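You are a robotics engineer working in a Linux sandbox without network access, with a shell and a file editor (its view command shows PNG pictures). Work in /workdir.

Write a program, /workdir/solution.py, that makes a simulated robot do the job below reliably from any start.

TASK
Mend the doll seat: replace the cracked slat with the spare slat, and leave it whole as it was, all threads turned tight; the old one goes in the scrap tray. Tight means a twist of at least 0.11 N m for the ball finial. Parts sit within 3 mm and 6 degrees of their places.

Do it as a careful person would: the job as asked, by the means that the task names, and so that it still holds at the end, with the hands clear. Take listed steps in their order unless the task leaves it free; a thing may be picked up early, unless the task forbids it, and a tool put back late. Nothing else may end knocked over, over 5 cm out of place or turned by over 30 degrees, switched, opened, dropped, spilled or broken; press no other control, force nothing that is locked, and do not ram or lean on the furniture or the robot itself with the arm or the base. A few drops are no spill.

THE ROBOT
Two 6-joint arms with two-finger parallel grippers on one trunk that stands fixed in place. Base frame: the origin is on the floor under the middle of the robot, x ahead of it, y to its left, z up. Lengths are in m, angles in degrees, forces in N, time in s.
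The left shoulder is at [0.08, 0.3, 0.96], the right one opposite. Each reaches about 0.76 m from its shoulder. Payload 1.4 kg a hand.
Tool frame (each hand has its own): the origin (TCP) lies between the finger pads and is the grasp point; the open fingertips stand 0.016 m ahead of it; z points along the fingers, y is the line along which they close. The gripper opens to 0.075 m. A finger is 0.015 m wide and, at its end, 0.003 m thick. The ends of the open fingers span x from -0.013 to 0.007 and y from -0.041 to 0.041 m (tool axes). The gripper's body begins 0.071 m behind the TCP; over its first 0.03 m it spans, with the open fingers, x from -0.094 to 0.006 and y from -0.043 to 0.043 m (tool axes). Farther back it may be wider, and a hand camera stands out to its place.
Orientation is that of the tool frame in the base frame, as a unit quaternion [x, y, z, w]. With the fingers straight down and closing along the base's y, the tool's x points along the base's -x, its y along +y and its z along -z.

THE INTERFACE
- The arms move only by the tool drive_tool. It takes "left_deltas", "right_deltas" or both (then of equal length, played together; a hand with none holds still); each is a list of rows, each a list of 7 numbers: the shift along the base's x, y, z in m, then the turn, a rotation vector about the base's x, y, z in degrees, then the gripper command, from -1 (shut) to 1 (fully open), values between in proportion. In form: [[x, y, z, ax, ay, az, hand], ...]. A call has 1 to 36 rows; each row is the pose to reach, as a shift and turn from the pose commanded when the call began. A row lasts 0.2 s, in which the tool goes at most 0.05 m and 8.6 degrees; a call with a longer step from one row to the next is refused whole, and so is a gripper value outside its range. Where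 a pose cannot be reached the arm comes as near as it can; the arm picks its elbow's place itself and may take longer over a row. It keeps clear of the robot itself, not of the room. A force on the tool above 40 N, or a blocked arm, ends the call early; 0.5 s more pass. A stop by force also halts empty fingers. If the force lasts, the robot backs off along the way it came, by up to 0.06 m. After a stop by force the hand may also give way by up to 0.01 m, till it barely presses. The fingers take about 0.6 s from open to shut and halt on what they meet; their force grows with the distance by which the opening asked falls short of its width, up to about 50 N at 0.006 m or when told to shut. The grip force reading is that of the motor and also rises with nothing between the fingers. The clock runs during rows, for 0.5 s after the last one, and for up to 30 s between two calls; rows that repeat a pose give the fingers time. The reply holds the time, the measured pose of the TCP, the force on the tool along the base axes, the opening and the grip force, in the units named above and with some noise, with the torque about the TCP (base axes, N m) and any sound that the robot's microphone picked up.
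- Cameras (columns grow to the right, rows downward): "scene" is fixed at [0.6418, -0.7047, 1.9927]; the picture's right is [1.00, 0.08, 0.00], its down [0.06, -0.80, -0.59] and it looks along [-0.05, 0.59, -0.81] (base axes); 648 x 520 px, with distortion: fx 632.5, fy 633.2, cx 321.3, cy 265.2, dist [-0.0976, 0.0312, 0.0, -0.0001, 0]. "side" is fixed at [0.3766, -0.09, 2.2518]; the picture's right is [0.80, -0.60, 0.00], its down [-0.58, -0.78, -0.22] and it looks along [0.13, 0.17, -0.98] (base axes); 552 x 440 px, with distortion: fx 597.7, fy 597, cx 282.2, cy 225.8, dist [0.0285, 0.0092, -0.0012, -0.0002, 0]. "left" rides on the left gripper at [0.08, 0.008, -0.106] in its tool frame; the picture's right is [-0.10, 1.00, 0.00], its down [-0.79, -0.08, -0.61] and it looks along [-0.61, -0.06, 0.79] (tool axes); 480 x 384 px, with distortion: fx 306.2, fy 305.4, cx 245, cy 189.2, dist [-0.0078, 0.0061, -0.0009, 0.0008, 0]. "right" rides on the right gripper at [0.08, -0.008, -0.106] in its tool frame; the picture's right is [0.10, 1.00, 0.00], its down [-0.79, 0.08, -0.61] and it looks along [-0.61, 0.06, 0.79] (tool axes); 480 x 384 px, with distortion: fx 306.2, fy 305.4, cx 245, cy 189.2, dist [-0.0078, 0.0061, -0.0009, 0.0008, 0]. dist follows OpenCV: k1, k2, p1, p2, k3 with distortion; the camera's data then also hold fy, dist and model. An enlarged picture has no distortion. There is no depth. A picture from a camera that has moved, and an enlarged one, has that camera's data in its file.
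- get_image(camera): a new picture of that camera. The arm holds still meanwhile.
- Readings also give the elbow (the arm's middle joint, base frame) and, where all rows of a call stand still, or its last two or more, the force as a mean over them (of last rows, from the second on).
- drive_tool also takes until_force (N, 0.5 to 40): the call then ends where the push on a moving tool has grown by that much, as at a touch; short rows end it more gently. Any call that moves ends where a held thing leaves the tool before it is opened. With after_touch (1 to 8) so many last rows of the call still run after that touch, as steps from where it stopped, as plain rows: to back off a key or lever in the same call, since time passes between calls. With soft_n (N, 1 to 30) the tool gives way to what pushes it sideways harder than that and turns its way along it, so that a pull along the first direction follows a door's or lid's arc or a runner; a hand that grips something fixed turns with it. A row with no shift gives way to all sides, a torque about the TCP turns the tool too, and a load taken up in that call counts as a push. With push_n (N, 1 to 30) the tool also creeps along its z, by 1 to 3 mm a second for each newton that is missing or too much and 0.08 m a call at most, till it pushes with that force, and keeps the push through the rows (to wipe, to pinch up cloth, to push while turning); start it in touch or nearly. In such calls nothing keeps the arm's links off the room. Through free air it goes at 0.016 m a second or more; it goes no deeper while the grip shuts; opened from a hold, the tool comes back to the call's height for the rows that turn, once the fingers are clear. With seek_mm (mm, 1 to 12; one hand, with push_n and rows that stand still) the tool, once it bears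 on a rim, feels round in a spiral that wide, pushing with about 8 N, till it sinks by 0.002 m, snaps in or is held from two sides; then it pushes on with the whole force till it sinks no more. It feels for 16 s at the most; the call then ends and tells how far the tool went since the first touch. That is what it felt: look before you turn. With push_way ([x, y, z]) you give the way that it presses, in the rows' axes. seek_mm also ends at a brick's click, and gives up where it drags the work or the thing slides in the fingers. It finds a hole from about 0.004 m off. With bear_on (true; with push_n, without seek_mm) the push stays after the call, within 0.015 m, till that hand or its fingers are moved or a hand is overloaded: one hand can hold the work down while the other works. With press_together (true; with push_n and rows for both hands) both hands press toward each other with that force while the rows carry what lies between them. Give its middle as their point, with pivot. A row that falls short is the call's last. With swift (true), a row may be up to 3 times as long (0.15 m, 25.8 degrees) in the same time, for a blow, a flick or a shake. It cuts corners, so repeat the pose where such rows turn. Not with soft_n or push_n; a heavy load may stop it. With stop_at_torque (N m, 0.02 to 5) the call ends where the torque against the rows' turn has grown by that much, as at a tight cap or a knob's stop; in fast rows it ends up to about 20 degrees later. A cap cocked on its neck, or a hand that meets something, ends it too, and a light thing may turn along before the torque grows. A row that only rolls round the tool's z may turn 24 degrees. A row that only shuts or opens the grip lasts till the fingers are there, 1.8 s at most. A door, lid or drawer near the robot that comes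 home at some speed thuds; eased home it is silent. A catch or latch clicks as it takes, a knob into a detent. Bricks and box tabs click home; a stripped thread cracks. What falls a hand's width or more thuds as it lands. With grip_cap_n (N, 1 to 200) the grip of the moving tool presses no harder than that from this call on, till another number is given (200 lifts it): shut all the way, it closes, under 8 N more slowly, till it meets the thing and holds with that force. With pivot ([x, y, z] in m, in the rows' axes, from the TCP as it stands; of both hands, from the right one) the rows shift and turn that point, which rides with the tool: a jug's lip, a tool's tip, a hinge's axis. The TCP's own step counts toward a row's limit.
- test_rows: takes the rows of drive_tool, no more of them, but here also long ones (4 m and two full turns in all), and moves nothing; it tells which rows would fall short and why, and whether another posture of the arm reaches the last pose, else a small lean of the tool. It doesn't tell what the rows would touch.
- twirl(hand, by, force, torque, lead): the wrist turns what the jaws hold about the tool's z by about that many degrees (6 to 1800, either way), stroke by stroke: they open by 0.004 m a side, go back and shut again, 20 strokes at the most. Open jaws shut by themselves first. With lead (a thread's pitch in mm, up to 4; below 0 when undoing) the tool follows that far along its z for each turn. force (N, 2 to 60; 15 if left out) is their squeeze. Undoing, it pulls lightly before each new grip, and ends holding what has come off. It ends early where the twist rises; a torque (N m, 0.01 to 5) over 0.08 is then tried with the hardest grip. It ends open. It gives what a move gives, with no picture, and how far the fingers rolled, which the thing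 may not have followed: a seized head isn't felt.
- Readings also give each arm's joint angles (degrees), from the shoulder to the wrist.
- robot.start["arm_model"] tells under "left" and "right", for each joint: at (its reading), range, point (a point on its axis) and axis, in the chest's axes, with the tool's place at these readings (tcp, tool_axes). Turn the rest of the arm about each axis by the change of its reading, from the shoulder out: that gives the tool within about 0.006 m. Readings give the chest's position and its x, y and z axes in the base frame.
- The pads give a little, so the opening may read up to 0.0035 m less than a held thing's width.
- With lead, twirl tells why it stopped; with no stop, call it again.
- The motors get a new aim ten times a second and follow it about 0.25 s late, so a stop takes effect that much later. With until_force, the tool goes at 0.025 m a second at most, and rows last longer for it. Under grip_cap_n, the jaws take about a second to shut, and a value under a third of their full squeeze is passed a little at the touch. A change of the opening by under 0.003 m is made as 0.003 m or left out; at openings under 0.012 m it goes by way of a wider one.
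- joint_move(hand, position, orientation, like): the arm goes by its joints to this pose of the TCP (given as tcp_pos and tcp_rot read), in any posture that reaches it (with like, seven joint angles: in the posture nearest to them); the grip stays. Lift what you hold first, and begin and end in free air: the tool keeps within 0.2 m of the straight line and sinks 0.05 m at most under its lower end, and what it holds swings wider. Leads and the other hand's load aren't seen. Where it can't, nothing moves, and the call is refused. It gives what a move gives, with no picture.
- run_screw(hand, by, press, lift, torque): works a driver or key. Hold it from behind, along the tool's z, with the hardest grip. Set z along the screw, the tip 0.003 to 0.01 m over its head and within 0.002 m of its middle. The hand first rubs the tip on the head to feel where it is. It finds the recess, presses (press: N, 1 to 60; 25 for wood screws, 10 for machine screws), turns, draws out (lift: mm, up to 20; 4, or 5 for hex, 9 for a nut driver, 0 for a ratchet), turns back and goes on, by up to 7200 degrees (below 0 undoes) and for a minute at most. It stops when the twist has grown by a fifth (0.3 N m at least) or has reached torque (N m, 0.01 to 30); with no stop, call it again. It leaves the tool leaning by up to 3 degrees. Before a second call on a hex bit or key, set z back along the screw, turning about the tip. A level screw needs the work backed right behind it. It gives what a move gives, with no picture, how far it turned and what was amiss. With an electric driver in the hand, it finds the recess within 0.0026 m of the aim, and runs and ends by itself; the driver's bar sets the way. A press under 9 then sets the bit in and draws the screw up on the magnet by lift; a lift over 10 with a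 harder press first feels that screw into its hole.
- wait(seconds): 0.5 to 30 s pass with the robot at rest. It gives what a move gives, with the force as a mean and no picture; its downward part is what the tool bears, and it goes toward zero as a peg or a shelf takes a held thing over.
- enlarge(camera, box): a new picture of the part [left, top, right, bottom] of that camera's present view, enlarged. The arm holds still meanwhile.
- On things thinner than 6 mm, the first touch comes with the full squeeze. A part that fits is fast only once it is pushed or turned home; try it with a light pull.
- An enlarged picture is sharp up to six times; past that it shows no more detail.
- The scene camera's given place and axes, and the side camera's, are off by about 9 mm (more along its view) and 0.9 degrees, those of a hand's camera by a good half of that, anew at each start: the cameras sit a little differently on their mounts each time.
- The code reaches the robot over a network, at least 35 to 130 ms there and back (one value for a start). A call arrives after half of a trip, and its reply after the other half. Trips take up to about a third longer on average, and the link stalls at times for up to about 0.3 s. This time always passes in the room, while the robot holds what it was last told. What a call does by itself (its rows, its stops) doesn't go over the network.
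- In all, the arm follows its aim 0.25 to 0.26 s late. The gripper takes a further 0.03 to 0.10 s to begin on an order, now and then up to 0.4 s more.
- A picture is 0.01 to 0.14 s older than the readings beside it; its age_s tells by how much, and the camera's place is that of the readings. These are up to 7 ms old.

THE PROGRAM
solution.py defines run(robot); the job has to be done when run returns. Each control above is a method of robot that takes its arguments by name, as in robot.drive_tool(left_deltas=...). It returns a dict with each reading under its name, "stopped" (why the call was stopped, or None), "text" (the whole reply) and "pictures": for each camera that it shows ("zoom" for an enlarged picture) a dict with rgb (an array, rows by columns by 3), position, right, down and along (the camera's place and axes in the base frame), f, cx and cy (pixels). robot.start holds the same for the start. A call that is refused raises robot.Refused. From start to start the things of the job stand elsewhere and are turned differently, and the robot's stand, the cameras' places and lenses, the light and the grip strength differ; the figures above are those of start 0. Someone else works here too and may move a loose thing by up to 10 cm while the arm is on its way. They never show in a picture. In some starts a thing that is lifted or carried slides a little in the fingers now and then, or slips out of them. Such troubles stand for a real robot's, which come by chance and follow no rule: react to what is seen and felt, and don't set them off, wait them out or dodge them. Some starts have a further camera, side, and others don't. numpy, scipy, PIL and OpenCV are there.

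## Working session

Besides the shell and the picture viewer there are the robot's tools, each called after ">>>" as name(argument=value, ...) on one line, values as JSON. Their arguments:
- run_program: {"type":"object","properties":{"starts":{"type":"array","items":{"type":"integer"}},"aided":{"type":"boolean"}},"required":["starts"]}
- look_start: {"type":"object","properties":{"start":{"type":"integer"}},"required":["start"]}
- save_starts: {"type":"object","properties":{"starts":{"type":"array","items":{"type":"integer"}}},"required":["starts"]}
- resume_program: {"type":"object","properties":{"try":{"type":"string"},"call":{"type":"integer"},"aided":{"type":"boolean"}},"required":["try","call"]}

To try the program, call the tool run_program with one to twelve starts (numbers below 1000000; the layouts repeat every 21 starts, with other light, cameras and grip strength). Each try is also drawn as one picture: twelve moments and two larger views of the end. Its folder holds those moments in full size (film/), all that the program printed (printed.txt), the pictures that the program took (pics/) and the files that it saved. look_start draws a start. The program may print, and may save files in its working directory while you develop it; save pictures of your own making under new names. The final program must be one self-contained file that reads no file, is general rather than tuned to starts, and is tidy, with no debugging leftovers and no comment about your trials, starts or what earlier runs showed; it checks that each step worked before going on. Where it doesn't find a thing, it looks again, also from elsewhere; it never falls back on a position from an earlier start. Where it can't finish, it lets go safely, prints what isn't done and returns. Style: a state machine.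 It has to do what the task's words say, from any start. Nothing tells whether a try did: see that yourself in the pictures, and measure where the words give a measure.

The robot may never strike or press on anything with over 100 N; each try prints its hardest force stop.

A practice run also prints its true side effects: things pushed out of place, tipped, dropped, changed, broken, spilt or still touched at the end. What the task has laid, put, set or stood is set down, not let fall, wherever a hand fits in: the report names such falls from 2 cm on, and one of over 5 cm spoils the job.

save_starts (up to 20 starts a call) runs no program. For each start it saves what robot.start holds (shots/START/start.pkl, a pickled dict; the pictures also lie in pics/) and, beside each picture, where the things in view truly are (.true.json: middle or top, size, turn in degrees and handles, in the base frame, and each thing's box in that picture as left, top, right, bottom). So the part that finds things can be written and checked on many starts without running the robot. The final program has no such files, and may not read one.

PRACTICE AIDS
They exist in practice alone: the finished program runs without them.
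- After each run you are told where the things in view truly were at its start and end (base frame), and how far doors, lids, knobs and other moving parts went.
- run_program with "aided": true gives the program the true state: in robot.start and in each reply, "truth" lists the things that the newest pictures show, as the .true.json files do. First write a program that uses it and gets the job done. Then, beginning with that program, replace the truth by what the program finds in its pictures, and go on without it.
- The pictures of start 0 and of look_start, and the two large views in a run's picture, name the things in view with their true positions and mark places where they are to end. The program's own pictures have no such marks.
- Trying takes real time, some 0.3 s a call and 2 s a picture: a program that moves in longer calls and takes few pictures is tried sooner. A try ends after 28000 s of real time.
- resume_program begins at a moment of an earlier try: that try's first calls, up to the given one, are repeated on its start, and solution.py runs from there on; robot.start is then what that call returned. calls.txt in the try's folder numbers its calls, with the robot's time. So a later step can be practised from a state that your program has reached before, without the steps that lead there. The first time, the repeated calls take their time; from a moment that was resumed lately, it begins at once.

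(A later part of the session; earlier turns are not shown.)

```bash
cd /workdir; ls; cmp solution.py dev/final.py && echo same; cmp solution.py dev/bak16/final.py && echo samebak; wc -l solution.py dev/p*.py; ls -d */ | head; ls runs 2>/dev/null | tail -15
```

```text
__pycache__
bak13
bak14
bak15
bak16
dev
pics
runs
shots
solution.py
start0
v
same
  2592 solution.py
   111 dev/p1_geom.py
    75 dev/p2_shapes.py
   354 dev/p3_vision.py
   405 dev/p4_arm.py
   507 dev/p5_scene.py
   789 dev/p6_work.py
   324 dev/p7_job.py
    15 dev/plot.py
     7 dev/pm.py
  5179 total
__pycache__/
bak13/
bak14/
bak15/
bak16/
dev/
pics/
runs/
shots/
start0/
070_start55
070_start57
070_start58
071_start66
071_start67
071_start68
071_start69
071_start70
071_start71
071_start72
071_start73
071_start74
071_start75
071_start76
071_start77cmp: dev/bak16/final.py: No such file or directory
```

```bash
cd /workdir; cmp solution.py bak16/final.py && echo samebak; ls bak16; ls runs/071_start71 runs/071_start71/film; cat runs/071_start71/printed.txt; cat runs/071_start69/printed.txt
```

```text
samebak
dims.py
final.py
p1_geom.py
p2_shapes.py
p3_vision.py
p4_arm.py
p5_scene.py
p6_work.py
p7_job.py
xdev.py
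runs/071_start71:
calls.txt
film
film.png
pics
printed.txt
solution.py

runs/071_start71/film:
00_0s.png
01_50s.png
02_126s.png
03_212s.png
04_347s.png
05_479s.png
06_739s.png
07_967s.png
08_1190s.png
09_1463s.png
10_1714s.png
11_2049s.png
Done: the seat is mended.
park: the left arm was stopped: stopped in row 6 (left hand): the held thing left the tool; the commanded pose is now the measured one
fetch: the left arm was stopped: stopped in row 7 (left hand): the held thing left the tool; the commanded pose is now the measured one
hand_over: the hands find no way to pass the top rail
hand_over: the hands find no way to pass the top rail
hand_over: the hands find no way to pass the top rail
hand_over: the hands find no way to pass the top rail
hand_over: the hands find no way to pass the top rail
Not done: the top rail is not in its place; the right finial is not in its place; the left finial is not in its place; the right finial is not tight; the left finial is not tight
```

View /workdir/runs/071_start71/film.png

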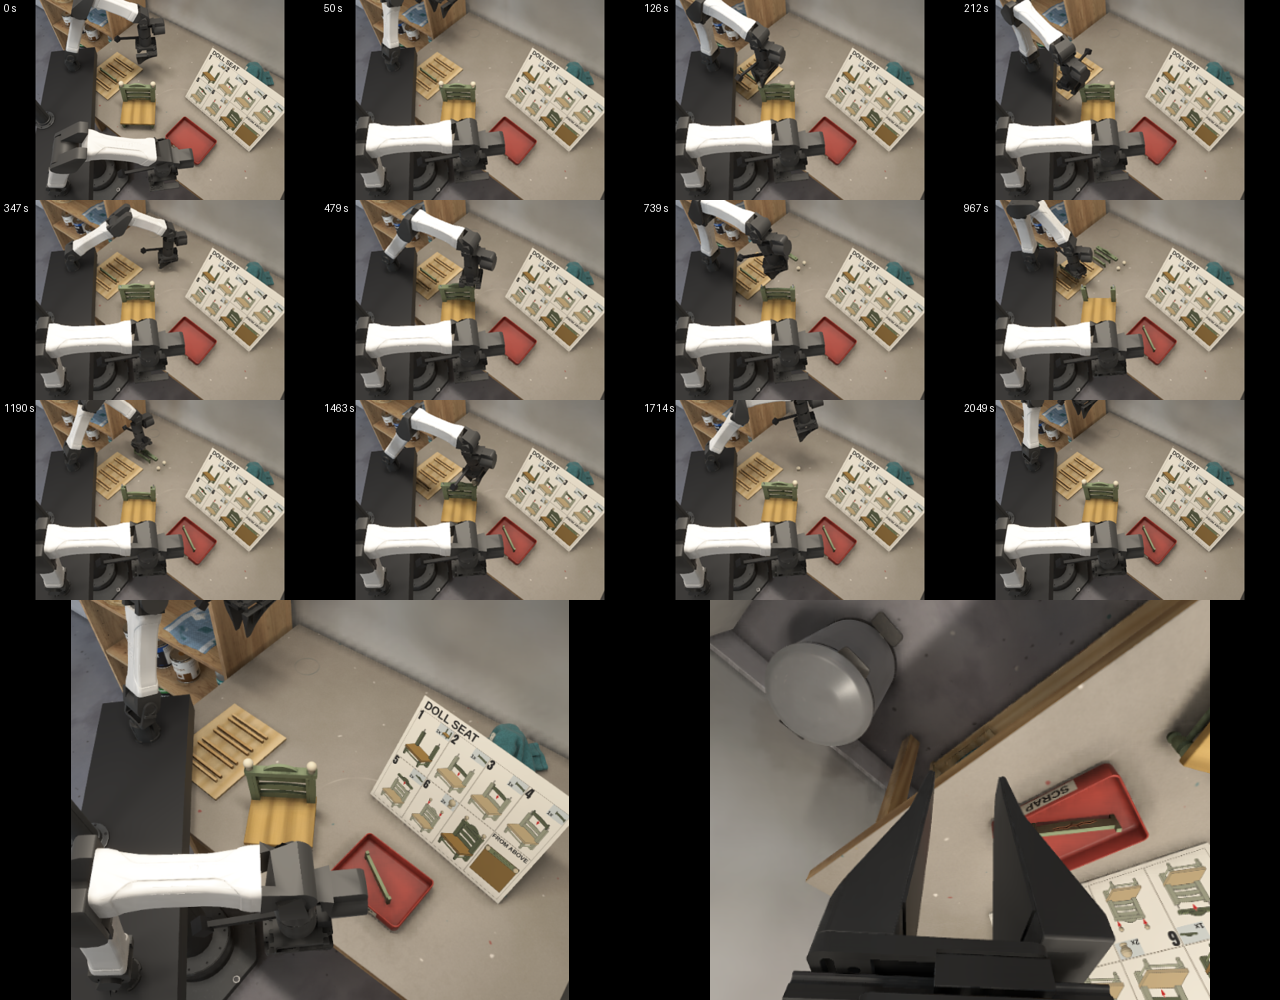

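```bash
cd /workdir/dev; cat p7_job.py
```

```text
# ---------------------------------------------------------------- the job

# Where the hands look from: bearing and distance from the shoulder, height, heading of the camera.
LEFT_VIEWS = [(40, 0.34, 0.98, 0), (38, 0.33, 1.02, -95), (20, 0.28, 1.03, -55), (-20, 0.27, 1.03, 0),
              (-15, 0.30, 1.02, 95), (20, 0.36, 1.02, 110)]
MORE_LEFT_VIEWS = [(35, 0.42, 1.03, 60), (30, 0.50, 1.05, -70), (5, 0.42, 1.05, 10), (-20, 0.50, 1.05, 80),
                   (-35, 0.38, 1.03, -20), (-30, 0.33, 1.0, -130)]
RIGHT_VIEWS = [(30, 0.42, 1.0, 10), (20, 0.36, 1.0, 0), (35, 0.42, 1.0, 30), (15, 0.38, 1.0, 50)]
MORE_RIGHT_VIEWS = [(5, 0.42, 1.05, -10), (40, 0.48, 1.05, 70), (45, 0.48, 1.05, -20)]
LEFT_REST, RIGHT_REST = (40, 0.34, 1.0, 0), (0, 0.3, 1.0, 0)
MOST_FAILURES, MOST_VISITS = 5, 12


def pick(options, choice):
    """One of the first few options, another for each new attempt; None if there are none."""
    options = list(islice(options, choice + 1))
    return options[choice % len(options)] if options else None


class Job:
    """The state machine: what is known of the parts decides which state comes next."""

    def __init__(self, robot):
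        self.link = Link(robot)
        left, right = Arm(self.link, "left"), Arm(self.link, "right")
        self.scene = Scene([left, right])
        self.left, self.right = Worker(left, self.scene, LEFT_REST), Worker(right, self.scene, RIGHT_REST)
        self.cracked = self.seat_place = None
        self.upset = self.inspected = False
        self.failures, self.visits, self.attempt = Counter(), Counter(), 0

    def run(self):
        while (step := self.next_step()) and self.failures[step] < MOST_FAILURES and self.visits[step] < MOST_VISITS:
            if stop_here(self, step): return  # dev
            self.perform(step)
        if step:
            self.give_up()
        left_over = self.left_over()
        print("Not done: " + "; ".join(left_over) if left_over else "Done: the seat is mended.")

    def perform(self, step):
        """Go through one state; trouble in it leads to recover, and then to another attempt."""
        state, *arguments = step
        self.attempt = self.failures[step]
        self.scene.leeway = 6 * MM * self.attempt
        self.visits[step] += 1
        try:
            state(*arguments)
            del self.failures[step]
        except (Trouble, ValueError) as trouble:
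            print(f"{state.__name__}: {trouble}")
            log("TROUBLE", NOW[0], state.__name__, repr(trouble)[:150], [f.name for f in traceback.extract_tb(trouble.__traceback__)][1:])  # dev
            self.failures[step] += 1
            self.upset = True
            if isinstance(trouble, Missing) and trouble.thing.status != HELD:
                self.scene.lose(trouble.thing)

    def next_step(self):
        """The state that is due, with the part that it is about; None once all is done."""
        scene = self.scene
        if self.upset:
            return self.recover,
        if scene.lost:
            return self.search, scene.lost[0]
        if self.cracked is None:
            return self.find_crack,
        for worker in (self.left, self.right):
            if worker.load:
                return self.state_for_load(worker), worker.load
        if scene.work_place is None:
            return self.draw_near,
        if self.cracked.status != SCRAPPED:
            for part in [*self.in_the_way(), self.cracked]:
                if part.status == SEATED:
                    return self.remove, part
            return self.fetch, self.cracked
        if to_do := self.to_do():
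            part, seated = to_do[0], [other for other in self.order() if other.status == SEATED]
            if part.kind is FINIALS:
                return self.tighten if part in seated else self.fetch, part
            return (self.remove, seated[-1]) if seated and seated[-1] in to_do else (self.fetch, part)
        if self.displaced():
            return self.put_back,
        return None if self.inspected else (self.inspect,)

    def state_for_load(self, worker):
        """What is to be done with the part in this hand."""
        part = worker.load
        if worker is self.right:
            return self.scrap if part is self.cracked else self.hand_over
        if part.kind is not FINIALS and by_edges(part.grip):
            return self.hand_over if part.grip[2, 1] > 0 else self.park
        if part is self.cracked:
            return self.hand_over
        due = self.cracked.status == SCRAPPED and part is self.to_do()[0]
        return self.fit if due and worker.home_for(part) is not None else self.park

    def order(self):
        """The parts of the mended seat in the order in which they go in."""
        scene = self.scene
        slats = [scene.spare if slat is self.cracked else slat for slat in scene.slats]
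        return [*slats, scene.rail, *scene.finials[::-1]]

    def to_do(self):
        """The same, from the first that is not yet in its place."""
        return list(dropwhile(lambda part: part.at_home and part.tight, self.order()))

    def in_the_way(self):
        """The parts that must come off before the cracked slat, in that order."""
        scene = self.scene
        return [*scene.finials, scene.rail, *scene.slats[:scene.slats.index(self.cracked):-1]]

    def displaced(self):
        """Whether the seat stands well off the place where it was found."""
        miss = gap(self.scene.seat.world @ shift(*SEAT_MIDDLE), self.seat_place @ shift(*SEAT_MIDDLE))
        return np.linalg.norm(miss[:2]) > 0.028 or abs(miss[5]) > 16 * DEG

    def left_over(self):
        """What is not done, in words."""
        if self.cracked is None:
            return ["the cracked slat has not been found, so the seat is as it was"]
        parts = [part for part in self.scene.parts if part is not self.cracked]
        return (["the cracked slat is not in the scrap tray"] * (self.cracked.status != SCRAPPED)
                + [f"the {part.name} is not in its place" for part in parts if not part.at_home]
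                + [f"the {part.name} is not tight" for part in parts if not part.tight]
                + ["the seat is not back where it stood"] * bool(self.displaced()))

    # ---- states

    def search(self, _):
        """Look over the table with both hands for whatever has no known place; from more sides on a new attempt."""
        scene, first = self.scene, self.seat_place is None
        more = self.attempt > 0 or not first
        left = self.left.tour(LEFT_VIEWS + MORE_LEFT_VIEWS * more)
        self.left.rest()
        right = self.right.tour(RIGHT_VIEWS + MORE_RIGHT_VIEWS * (self.attempt > 0))
        self.right.rest()
        dumpshots(self, left + right)  # dev
        for shots in (left, right):
            if first and not shots[0].arm.calibrated:
                shots[0].arm.calibrate(shots)
        seat_lost = not scene.seat.known
        for thing, shots in ((scene.stand, left), (scene.seat, left), (scene.tray, right)):
            if not thing.known and not scene.find(thing, shots if first and not more else left + right):
                raise Missing(thing)
        if scene.stand.world[:2, 1] @ (scene.stand.world[:2, 3] - self.left.arm.chain.points[0][:2]) < 0:
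            scene.stand.place(scene.stand.local @ turn(z=180), sigma=scene.stand.sigma)
        if first:
            for blur in (20.0, 10.0):
                scene.adjust(left + right, blur)
            scene.finials.sort(key=lambda part: np.linalg.norm(part.world[:3, 3] - self.left.arm.chain.points[0]))
            self.seat_place = scene.seat.world
            scene.spare.place(scene.stand.world)
            scene.spare.last_seen, scene.spare.stray = scene.stand.world[:2, 3], 0.16
        elif seat_lost:
            scene.work_place = None
        for part in scene.lost:
            if not scene.find_part(part, left + right):
                raise Missing(part)

    def find_crack(self):
        """See which slat has a line across its face."""
        scene = self.scene
        view = self.left.face_seat(self.attempt).views[-1]
        scores = [blemish(view, slat) for slat in scene.slats]
        note("crack", np.array(scores))  # dev
        if max(scores) < (3 - 0.4 * self.attempt) * sorted(scores)[-2]:
            raise Trouble("no slat is plainly cracked")
        self.cracked = scene.slats[int(np.argmax(scores))]
        self.cracked.name, scene.spare.home = "cracked slat", self.cracked.home

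    def draw_near(self):
        """Bring the seat within easy reach."""
        scene = self.scene
        place = self.left.work_place()
        if scene.rail.at_home and not np.allclose(place, scene.seat.world):
            self.left.slide_seat(place)
        scene.work_place = scene.seat.world

    def remove(self, part):
        """Take a part off the seat."""
        if part.kind is FINIALS:
            self.left.unscrew(part)
        else:
            grip = pick(self.left.seat_grips(part, part.home), self.attempt)
            if grip is None:
                raise Trouble(f"the {part.name} is out of reach")
            self.left.take(part, grip)
        self.left.draw_out(part)

    def park(self, part):
        """Set the part in the left hand aside."""
        place = pick(self.left.free_places(part), 3 * self.attempt)
        if place is None:
            raise Trouble(f"there is no room for the {part.name}")
        note("place", mmdeg(gap(np.eye(4), inverse(self.scene.stand.world) @ place)))  # dev
        self.left.set_down(part, place)

    def fetch(self, part):
        """Pick a part up from the table, by a grip that serves for the next step if there is one."""
        if part.unsure:
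            self.left.examine(part)
        left, right, frame = self.left, self.right, part.world
        good, makeshift = left.table_grips(part, frame)
        options = [*product([left], good), *product([left], makeshift)]
        if part.kind is not FINIALS and not upright(frame):
            options = [*product([right], good + makeshift * (part is self.cracked)), *options]
        elif part is self.cracked:
            options = [*product([right], part.kind.grips), *options]
        option = pick((option for option in options if option[0].lifts(part, option[1], frame)), self.attempt)
        if option is None:
            raise Trouble(f"the {part.name} is out of reach")
        worker, grip = option
        note("fetch by", worker.arm.side, mmdeg(gap(fingers_down(), grip)))  # dev
        if worker is right:
            left.rest()
        worker.take(part, grip)
        worker.lift()

    def fit(self, part):
        """Put the part in the left hand into the seat."""
        home = self.left.home_for(part)
        if part.kind is FINIALS:
            self.left.perch(part, home)
            self.left.start_thread(part)
        else:
            self.left.enter(part, home)
            self.left.slide_home(part, home)

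    def tighten(self, finial):
        self.left.screw(finial)

    def hand_over(self, part):
        """Pass a slat or the rail, held flat between the shoulders, to the other hand."""
        giver, taker = (self.left, self.right) if self.left.load else (self.right, self.left)
        giver.focus = part
        giver.fly(self.meeting(part, giver, taker)[0] @ part.grip)
        giver.measure(part)
        taker.take_over(part, self.meeting(part, giver, taker)[1])
        giver.withdraw()
        taker.measure(part)
        taker.arm.forget(1.0)

    def meeting(self, part, giver, taker):
        """A pose of the part, over the table if that can be, and a grip on it for the hand that takes it."""
        grips = part.kind.under if taker is self.right else taker.table_grips(part, np.eye(4))[0] + part.kind.grips
        hand = hand_bodies(part.grip, part.width(part.grip) + 2 * MARGIN)
        grips = [grip for grip in grips if clearance(hand_bodies(grip, part.width(grip) + 2 * MARGIN), hand) > 6 * MM]
        between = (self.scene.seat.world[:2, 3] + self.scene.tray.world[:2, 3]) / 2
        spots = [share * between + (1 - share) * np.array([0.4, 0]) for share in (0.7, 0.35, 0)]
        rolls = (-90,) if not by_edges(part.grip) else (-125, -110) if giver is self.left else (-55, -70)
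        frames = [shift(*spot, 1.1) @ turn(z=yaw) @ turn(x=roll) @ turn(z=sense)
                  for spot in spots for roll in rolls for yaw in (0, 15, -15) for sense in (0, 180)]

        def ease(option):
            frame, grip = option
            return min(EASY, *(worker.arm.ease(frame @ tool @ shift(z=-back))
                               for worker, tool in ((giver, part.grip), (taker, grip)) for back in (0, 0.08)))

        options = [(frame, grip) for grip in grips for frame in frames]
        best = next((option for option in options if ease(option) >= EASY), None)
        best = best or max(options, key=ease, default=None)
        if best is None or ease(best) < 3:
            raise Trouble(f"the hands find no way to pass the {part.name}")
        return best

    def scrap(self, slat):
        """Set the cracked slat down in the tray."""
        self.right.lay_in_tray(slat)
        self.right.rest()

    def put_back(self):
        """Slide the seat back to where it was found."""
        self.left.slide_seat(self.seat_place)

    def inspect(self):
        """See that every part is down in its place, and take the hands clear."""
        for part in self.order():
            part.place(part.home, part.parent, spread(1, 1, 3, 1, 1, 1))
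        fit = self.left.face_seat(self.attempt)
        note("inspect", [(part.name[:6], *fit.support(part), float(mmdeg(gap(part.home, part.local))[2])) for part in self.order()])  # dev
        for part in self.order():
            found, expected = fit.support(part)
            if found < 0.4 * expected - 4 or part.local[2, 3] - part.home[2, 3] > 4.5 * MM:
                raise Missing(part, "in its place")
            self.scene.put_home(part)
        self.left.rest()
        self.inspected = True

    def recover(self):
        """After trouble: see what the hands still hold, and get them clear of the seat and of each other."""
        scene = self.scene
        for worker in (self.left, self.right):
            if worker.load:
                worker.arm.close(HARD)
                if worker.has_slipped():
                    scene.lose(worker.load)
            if not worker.load:
                worker.withdraw()
                worker.arm.forget(1.0)
        part = self.left.load
        if part and scene.engaged(part):
            self.left.focus = scene.seat
            if self.attempt < 2:
                self.left.measure(part)
                self.left.draw_out(part)
            else:
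                self.left.let_go(part, partial(scene.put_home, height=scene.on_seat(part)[2, 3]))
        self.upset = False

    def give_up(self):
        """Set down whatever the hands hold and take them clear."""
        for worker, state in ((self.left, self.park), (self.right, self.scrap)):
            self.perform((self.recover,))
            for last_resort in (state, worker.lower_and_open):
                if worker.load:
                    self.perform((last_resort, worker.load))
        self.perform((self.recover,))


def run(robot):
    Job(robot).run()
```

```bash
cd /workdir/dev; sed -n 1,420p p6_work.py
```

```text
# ---------------------------------------------------------------- working with one hand

TIGHT, THREAD_RATE = 0.23, 0.013    # the twist aimed for, in N m, and its rise for each degree
HARD, GENTLE = 50, 20               # the usual grip, and the one for a thread that runs freely, in N
PRESS = 20                          # the push that keeps the seat from turning along, in N
EASY = 10                           # degrees left to the joints' limits that count as ample
MARGIN = 0.018                      # how much wider than a part the fingers open
DOWN = np.array([0.0, 0.0, -1.0])
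FANNED = 0, 30, -30, 60, -60, 90, -90   # the camera's headings, from straight away from the shoulder


def azimuth(arm, position):
    out = position - arm.chain.points[0]
    return np.arctan2(out[1], out[0]) / DEG


def foot_heading(frame):
    """The way in which the foot of a finial points that has fallen over."""
    return np.arctan2(-frame[1, 2], -frame[0, 2]) / DEG


def likely_stud(spots, depths, slant):
    """Where a stud most likely is, by how deep its tip came into the mouth of a finial that landed at these spots."""
    x, y = np.meshgrid(np.arange(-5, 6, 0.1), np.arange(-1, 1.05, 0.1))
    cost = (x / slant - 0.4) ** 2 / 0.7 ** 2 + y ** 2 / 0.25 ** 2
    for spot, depth in zip(spots / MM, depths / MM):
        off = np.hypot(x - spot[0], y - spot[1])
        cost += np.minimum((depth - np.clip(1.2 - 0.65 * off, 0, 1)) ** 2 / 0.35 ** 2, 4) + 3 * np.exp(-4 * off ** 2)
    return np.array([x.flat[cost.argmin()], y.flat[cost.argmin()]]) * MM


class Stroke:
    """A turn of the hand about the upright through the ball between its fingers, as far as the arm can go."""

    def __init__(self, arm, ball, angle, pull):
        grasp = arm.tool
        centre = carry(grasp, carry(inverse(grasp), ball) * [1, 0, 1])
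        self.arm, self.sense, self.done = arm, np.sign(angle), 0.0
        self.angles, self.path = [0.0], [arm.joints()]
        for part in np.linspace(0, 1, int(abs(angle) / 2.5) + 2)[1:]:
            axis = shift(*centre + part * (pull + [0, 0, PITCH * angle / 360])) @ turn(z=part * angle)
            angles = arm.angles_for(axis @ shift(*-centre) @ grasp, self.path[-1])
            if arm.chain.room(angles) < 0.5:
                break
            self.angles.append(part * abs(angle))
            self.path.append(angles)
        if self.angles[-1] < abs(angle) / 4:
            raise Trouble(f"the {arm.side} arm has no room to turn")

    @property
    def finished(self):
        return abs(self.done) >= self.angles[-1]

    def advance(self, angle, force, ease=False):
        """Turn on by so many degrees at the most while pressing with this force; gives the twist felt."""
        begin = abs(self.done)
        end = min(begin + abs(angle), self.angles[-1])
        marks = np.linspace(begin, end, int((end - begin) / 7.4) + 2)
        path = np.transpose([np.interp(marks, self.angles, joint) for joint in np.transpose(self.path)])
        self.arm.bear(path, force, ease)
        self.done = self.sense * end
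        return self.arm.reading("moment")[2]


class Worker:
    """What one hand can do with the parts, checked by its camera."""

    def __init__(self, arm, scene, rest):
        self.arm, self.scene, self.rest_view = arm, scene, rest
        self.focus = None

    @property
    def load(self):
        """The part in this hand, if any."""
        return next(iter(self.scene.held(self.arm)), None)

    def has_slipped(self):
        return self.load is not None and self.arm.opening < 0.35 * self.load.width(self.load.grip)

    def look(self, *details, blur=8.0, loose=None):
        if self.has_slipped():
            raise Trouble(f"the {self.load.name} has slipped out of the fingers")
        return self.scene.look(self.arm, self.focus, details, blur, loose)

    def tool_for(self, body, goal):
        """The tool pose that takes this body, which goes with the hand, to the goal."""
        return goal @ inverse(body.world) @ self.arm.body.world

    # ---- getting about

    def leaned(self, tool, floor=0.0):
        """This pose, leaned outward till the arm reaches it and lifted till the hand and its load clear a floor."""
        arm, load = self.arm, self.load
        out = turn(z=azimuth(arm, tool[:3, 3]))
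        inward = np.sign(wrap(heading(out) - heading(tool) - 180))
        hanging = [np.array([[0, 0, 0.02], [-0.095, 0, -0.055], [0.106, 0, -0.097]])]
        hanging = np.concatenate(hanging + [carry(load.local, solid.points) for solid in (load.shape if load else ())])
        for room, yaw, lean in product((3, 0), (0, 10, 25), range(0, 60, 3)):
            frame = out @ turn(y=-lean) @ inverse(out) @ turn(z=inward * yaw) @ pose(matrix=tool[:3, :3])
            frame[:3, 3] = *tool[:2, 3], max(tool[2, 3], floor - carry(frame, hanging)[:, 2].min())
            if arm.room(frame) > room:
                return frame
        raise Trouble(f"the {arm.side} arm cannot reach {tool[:3, 3].round(3)}")

    def aloft(self, tool):
        """A pose over this one, clear of the trunk, from which the hand and its load pass over the seat."""
        out = (tool[:3, 3] - self.arm.chain.points[0]) * [1, 1, 0]
        return self.leaned(shift(*out * max(0.0, 0.23 / np.linalg.norm(out) - 1)) @ tool, SEAT_TOP + 0.025)

    def fly(self, goal):
        """Go up, and across by the joints to a pose over the goal."""
        arm = self.arm
        path = arm.plan([self.aloft(arm.tool)], 0.12)
        over = arm.angles_for(self.aloft(goal))
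        count = int(np.abs(over - path[-1]).max() / (6 * DEG)) + 1
        arm.go(path + list(np.linspace(path[-1], over, count + 1)[1:]))
        arm.anchor()

    def travel(self, goal, focus):
        """Come down to a pose that follows what the camera sees of the focus."""
        self.focus = focus
        self.fly(goal())
        self.look(blur=16.0)
        self.arm.move(self.leaned(goal()), speed=0.12)
        self.look(blur=12.0)

    def take_up(self, bearing, distance, height, yaw):
        """Go to a pose given round the shoulder."""
        self.fly(shift(*self.arm.chain.points[0][:2], height) @ turn(z=bearing) @ shift(distance) @ fingers_down(yaw))

    def rest(self):
        self.take_up(*self.rest_view)

    def tour(self, views):
        """A picture from each of these poses."""
        shots = []
        for view in views:
            self.take_up(*view)
            shots.append(self.arm.shoot())
        return shots

    def align(self, body, goal, tolerance, reach=0.0, details=(), rise=1.5 * MM):
        """Bring the hand, or the part in it, to a pose that follows what the camera sees."""
        arm, before = self.arm, np.inf
        for _ in range(14):
            miss = gap(body.world, goal())
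            off, lean = np.linalg.norm(miss[:2]) + reach * abs(miss[5]), np.linalg.norm(miss[3:5]) / DEG
            note("align", mmdeg(miss))  # dev
            if off < tolerance and abs(miss[2]) < rise and lean < 2.0:
                return
            far = off > 5 * MM or abs(miss[2]) > max(rise, 4 * MM) or lean > 2.0
            stuck, before = np.abs(arm.motors() - before).max() < 0.15 * DEG, arm.motors()
            if far and not stuck:
                arm.move(self.tool_for(body, goal()), speed=0.04)
            elif far or tilt(arm.tool) < 130:
                arm.nudge(arm.plan([self.tool_for(body, goal())], 1.0)[-1] - arm.joints())
            else:
                arm.nudge(self.wrist_step(body, miss * [1, 1, 1, 0, 0, reach > 0], abs(miss[2]) > 0.7 * rise))
            self.look(*details, blur=5.0)
        if np.linalg.norm(gap(body.world, goal())[:3]) > tolerance + rise + 3 * MM:
            raise Trouble(f"the {arm.side} hand does not get where it should")

    def swing(self, body, drop):
        """The shift to the side that sinking by this much will take back."""
        way = self.arm.jacobian(body.world[:3, 3])[:3, 1]
        return shift(*way[:2] / way[2] * drop)

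    def wrist_step(self, body, miss, with_shoulder=False):
        """The change of the wrist that makes good a small miss in place and heading; the shoulder mends height."""
        rows, joints = ([0, 1, 2, 5], [1, 3, 4, 5]) if with_shoulder else ([0, 1, 5], [3, 4, 5])
        change = np.zeros(6)
        change[joints] = np.linalg.solve(self.arm.jacobian(body.world[:3, 3])[np.ix_(rows, joints)], miss[rows])
        return change / max(1.0, np.abs(change).max() / (5 * DEG))

    # ---- choosing grips and places

    def reach(self, grip, frames):
        """Degrees left to the joints' limits where the hand holds something in these poses by this grip."""
        return min(self.arm.room(raised(frame @ grip, rise)) for frame in frames for rise in (0, 0.012))

    def suits(self, part, grip, frames):
        """Whether the hand reaches the part in these poses by this grip without touching anything else."""
        return self.reach(grip, frames) > 3 and all(
            self.scene.clearance(frame @ grip, part.width(grip) + MARGIN, ignore=[part]) > 2 * MM for frame in frames)

    def lifts(self, part, grip, frame):
        """Whether this grip takes the part off the table at this pose."""
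        if self.arm.ease(frame @ grip) < 0 or not self.suits(part, grip, [frame, raised(frame, 0.03)]):
            return False
        try:
            return self.arm.permits([self.leaned(raised(frame @ grip, rise)) for rise in (0.2, 0.1, 0.05, 0)])
        except Trouble:
            return False

    def seat_grips(self, part, home):
        """The grips that take the part between this place in the seat and the seat's top, the easy ones first."""
        frames = part.course(self.scene.seat.world @ home)
        grips = [grip for grip in part.kind.grips if self.suits(part, grip, frames)]
        return sorted(grips, key=lambda grip: -min(EASY, self.reach(grip, frames)))

    def table_grips(self, part, frame):
        """Grips for the part in this pose on the table: those that serve for what comes next, and makeshifts."""
        if part.kind is not FINIALS:
            if upright(frame):
                return [grip for home in part.homes for grip in self.seat_grips(part, home)], END_GRIPS
            return part.kind.edges[:6], part.kind.edges[6:]
        out = azimuth(self.arm, frame[:3, 3])
        if upright(frame):
            return [[ball_grip(out - heading(frame) + yaw, pitch) for pitch in pitches for yaw in FANNED]
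                    for pitches in ([self.sweep(part)[0]], [0, 20, 34, 44])]
        foot, yaws = foot_heading(frame), (0, 20, -20, 40, -40, 180, 160, -160, 140, -140)
        if tilt(frame) > 150:
            foot, yaws = out, FANNED
        level = inverse(frame) @ about_ball(carry(frame, BALL), np.eye(4))
        grips = [level @ ball_grip(foot + yaw, pitch, 0.005) for pitch in (44, 36, 20, 0, -20, -35) for yaw in yaws]
        grips.sort(key=lambda grip: -round(tilt(grip)))
        end_to_end = [level @ turn(z=foot) @ shift(3.6 * MM) @ ball_grip(side * yaw, pitch, 0.006)
                      for yaw in (90, 70, 110) for pitch in (0, 15, -15, 30, -30) for side in (1, -1)]
        return grips[:9], grips[9:] + end_to_end * bool(tilt(frame) < 130)

    def home_for(self, part):
        """The place in the seat, one or the other way round, to which the hand can take the part that it holds."""
        seat, homes = self.scene.seat.world, part.homes
        if part.kind is FINIALS:
            pitch, _, yaw = self.sweep(part)
            if part.grip[2, :3] @ fingers_down(0, pitch)[2, :3] < np.cos(15 * DEG):
                return None
            homes = [part.home @ turn(z=yaw - back + 180 - heading(seat) - heading(part.grip)) for back in (0, 10, 25)]
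        return next((home for home in homes if self.suits(part, part.grip, part.course(seat @ home))), None)

    def places(self, part):
        """Poses in which the part in the hand could be set aside, the better ones first."""
        stand = self.scene.stand.world
        if part.kind is FINIALS:
            return self.finial_places(part.grip)
        lanes = [(x, y, 0) for y in (0.245, 0.2, 0.16) for x in (0.04, 0, 0.08)]
        if by_edges(part.grip):
            lanes += [(x, y, 0) for y in (0.3, 0.22, 0.1) for x in (0.04, 0.2)]
            return [stand @ shift(*lane) @ turn(z=yaw) @ part.kind.lying @ turn(z=sense)
                    for lane in lanes for yaw in (0, 180, 30, 210) for sense in (0, 180)]
        lanes += [(x, y, STAND_TOP) for y in (0.127, -0.127) for x in (0, -0.02, 0.02)] + [(0.04, 0.29, 0)]
        return [stand @ shift(*lane) @ turn(z=sense) for lane in lanes for sense in (0, 180)]

    def finial_places(self, grip):
        """Where a finial stands, if need be set down a little askew; then where it lies with its foot outward."""
        aside = [(0.18, y, 0) for y in (0.19, 0.25)] + [(x, 0.31, 0) for x in (0.11, 0.04, -0.02)]
        rims = [(x, y, STAND_TOP) for x in (0.09, -0.09) for y in (0.06, 0, -0.06)]
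        lanes = [(x, y, 0) for y in (0.27, 0.23, 0.19) for x in (0.11, 0.04, -0.03)]
        stand = self.scene.stand.world
        aside, rims, lanes = ([shift(*spot) @ turn(z=azimuth(self.arm, spot)) for spot in carry(stand, group)]
                              for group in (aside, rims, lanes))

        def awkward(spot):
            distance = np.linalg.norm((spot[:3, 3] - self.arm.chain.points[0])[:2])
            to_the_end = carry(inverse(stand), spot[:3, 3])[0] - TABLE_END
            return abs(distance - 0.42) + 0.1 * self.scene.on_stand(spot) + 0.8 * max(0.0, 0.25 - to_the_end)

        spots = sorted(aside + rims, key=awkward) + lanes
        toward = turn(z=np.arctan2(grip[1, 2], grip[0, 2]) / DEG)
        stances = [np.eye(4), shift(z=2 * MM) @ toward @ turn(y=13) @ inverse(toward)] * bool(tilt(grip) > 115)
        standing = [spot @ turn(z=yaw + 180 - heading(stance @ grip)) @ stance
                    for stance in stances for spot in spots for yaw in FANNED]
        rests = [fingers_down(yaw, pitch) @ inverse(grip) for pitch in (-20, -10, 0, 10, 20, 30, 42) for yaw in FANNED]
        rests = sorted((rest for rest in rests if 72 < tilt(rest) < 158),
                       key=lambda rest: max(tilt(rest), 85) + abs(foot_heading(rest)) / 2)
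        lying = [spot @ about_ball([0, 0, BALL_RADIUS], rest) for rest in rests for spot in aside + lanes]
        return [place for place in standing + lying if self.arm.ease(place @ grip) > 7]

    def free_places(self, part):
        """The places, roomy ones first, where the hand sets down its part and takes it again by a grip that serves."""
        scene = self.scene
        others = [thing for thing in scene.things if thing.status == PARKED and thing is not scene.stand]

        def rank(place):
            hand = hand_bodies(place @ part.grip, part.width(part.grip) + MARGIN) + [Body(place @ part.grip, FOREARM)]
            room = clearance(hand + [Body(place, part.shape)], [scene.seat], 0.03)
            return np.digitize(tilt(place), (5, 30)), -int(room / 0.0149)

        for place in sorted(self.places(part), key=rank):
            apart = min(clearance([Body(place, part.shape)], [other]) - 0.015 * (other in scene.finials)
                        for other in others)
            if (apart > 0.012 and self.lifts(part, part.grip, place)
                    and any(self.lifts(part, grip, place) for grip in self.table_grips(part, place)[0])):
                yield place

    def work_place(self):
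        """Where the seat should stand for the work: where it is, unless the arm hardly gets over it there."""
        scene, seat = self.scene, self.scene.seat.world
        middle = shift(*carry(seat, SEAT_MIDDLE))
        inward = turn(z=azimuth(self.arm, seat[:3, 3]))[:3, 0]

        def ease(place):
            if clearance([Body(place, FRAME)], [scene.stand, scene.tray]) < 0.015 and place is not seat:
                return -90.0
            return min(EASY, *(max(self.reach(grip, part.course(place @ part.home)) for grip in part.kind.grips[:4])
                               for part in (scene.rail, scene.slats[0])))

        steps = [(0.02, 0), (0.02, 10), (0.03, 18), (0.06, 18), (0.1, 18)]
        return max([seat] + [shift(*-way * inward) @ middle @ turn(z=yaw) @ inverse(middle) @ seat
                             for way, angle in steps for yaw in (angle, -angle)], key=ease)

    # ---- taking and setting down

    def examine(self, finial):
        """Look at a finial from close by and from several sides to see where it has come to rest, and how."""
        arm, scene, shots = self.arm, self.scene, []
        frame = about_ball(carry(finial.world, BALL), turn(z=azimuth(arm, finial.world[:3, 3])))
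        arm.set_opening(FULL_OPENING)
        for yaw in (-45, 45, 0):
            hovers = (ball_grip(yaw, pitch, -distance) for distance in (0.04, 0.09, 0.2) for pitch in (0, 15, 30, 44))
            hover = next((hover for hover in hovers if self.lifts(finial, hover, frame)), None)
            if hover is not None:
                self.fly(frame @ hover)
                arm.move(frame @ hover, speed=0.12)
                shots.append(arm.shoot())
        if not shots:
            raise Trouble(f"the {finial.name} is out of reach")
        scene.lose(finial)
        dumpviews(arm, shots)  # dev
        if not scene.find_part(finial, shots):
            raise Missing(finial)
        tr(arm.link, "finial")  # dev
        finial.unsure = False

    def close_on(self, part, grip):
        """Grip the part where it is."""
        arm, attitude = self.arm, part.world
        rolls = part.kind is FINIALS and not upright(attitude)

        def goal():
            return (about_ball(carry(part.world, BALL), attitude) if rolls else part.world) @ grip

        arm.set_opening(part.width(grip) + MARGIN)
        self.travel(lambda: raised(goal(), 0.03), part.landmark)
        self.align(arm.body, lambda: self.leaned(raised(goal(), 0.025)), 3 * MM, rise=8 * MM)
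        arm.move(goal(), speed=0.05)
        self.look()
        if rolls:
            self.align(arm.body, goal, 2.0 * MM, rise=2.5 * MM)
        else:
            self.align(arm.body, goal, 1.0 * MM, 0.03)
        if by_edges(grip) and not rolls:
            arm.touch_down()
        self.clasp(part, grip)
        self.look()

    def clasp(self, part, grip, force=HARD):
        if abs(self.arm.close(force) - part.width(grip) + 1.5 * MM) > 3.5 * MM:
            raise Missing(part, "between the fingers")

    def take(self, part, grip):
        self.close_on(part, grip)
        self.hold(part)

    def hold(self, part):
        part.hang(HELD, self.arm.body, GRIPPED)

    def measure(self, part):
        """Look closely at how the part lies in the fingers; gives the fit."""
        self.hold(part)
        fit = self.look(*self.details(part), loose=None if part.kind is FINIALS else part)
        self.hold(part)
        return fit

    @staticmethod
    def details(part):
        if part.kind is FINIALS:
            return [(part, (0, 0, 0.004), 4)]
        return [(part, (end * part.kind.reach, 0, 0.008), 3) for end in (-1, 1)]

    def glide(self, part, home, height, rocking):
        """Move an engaged part straight up or down to this height on the seat; rocking works it past a pinch."""
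        seat, now = self.scene.seat.world, self.scene.on_seat(part)[2, 3]
        heights = np.linspace(now, height, int(abs(height - now) / 0.003) * rocking + 2)[1:]
        leans = [turn(*carry(turn(z=90 * count), [1.8, 0, 0])) for count in range(len(heights) - 1)] + [np.eye(4)]
        goals = [seat @ raised(home, level - home[2, 3]) @ lean for level, lean in zip(heights, leans)]
        self.arm.move(*[self.tool_for(part, goal) for goal in goals], speed=0.007 if rocking else 0.03)

    def draw_out(self, part):
        """Lift the part in the hand straight off the seat; if the seat comes along, go back and rock the part."""
        scene, arm, jams = self.scene, self.arm, 0
        home = max(part.homes, key=lambda frame: frame[:3, 0] @ scene.on_seat(part)[:3, 0])
        if part.kind is FINIALS:
            home = part.home @ turn(z=heading(scene.on_seat(part)))
        while (height := scene.on_seat(part)[2, 3]) < STUD_TOP + 3 * MM:
            step = min(0.025 if jams else 0.035, STUD_TOP + 10 * MM - height)
            before = arm.tool, arm.error, arm.offset, scene.seat.local
            self.glide(part, home, height + step, jams > 0)
            try:
                rise = scene.apart(part, self.look(blur=12.0))[2, 3] - height
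            except Missing:
                rise = 0.0
            note("out", round(rise * 1e3, 1), mmdeg(gap(home, scene.on_seat(part)))); tr(arm.link, part.name[-4:], "frame")  # dev
            if rise < 0.75 * step - 4 * MM:
                tool, arm.error, arm.offset, scene.seat.local = before
                arm.move(tool, speed=0.03)
                self.look(blur=12.0)
                self.measure(part)
                jams += 1
                if jams > 3:
                    raise Trouble(f"the {part.name} does not come out")

    def lift(self):
        """Lift the part in the hand off the table."""
        self.arm.move(self.leaned(raised(self.arm.tool, 0.03)), speed=0.04)
        fit = self.measure(self.load)
        if self.load.kind is FINIALS:
            self.scene.orient(self.load, fit)

    def set_down(self, part, place):
        """Put the part in the hand at this place and let go of it."""
        arm, stand = self.arm, self.scene.stand
        local = inverse(stand.world) @ place
        drop, tolerance = (0.007, 2.5 * MM) if self.scene.on_stand(place) else (0.02, 7 * MM)

        def poised():
            to_go = min(part.world[2, 3] - place[2, 3], drop + 2 * MM)
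            return self.swing(part, to_go) @ stand.world @ raised(local, drop)
```

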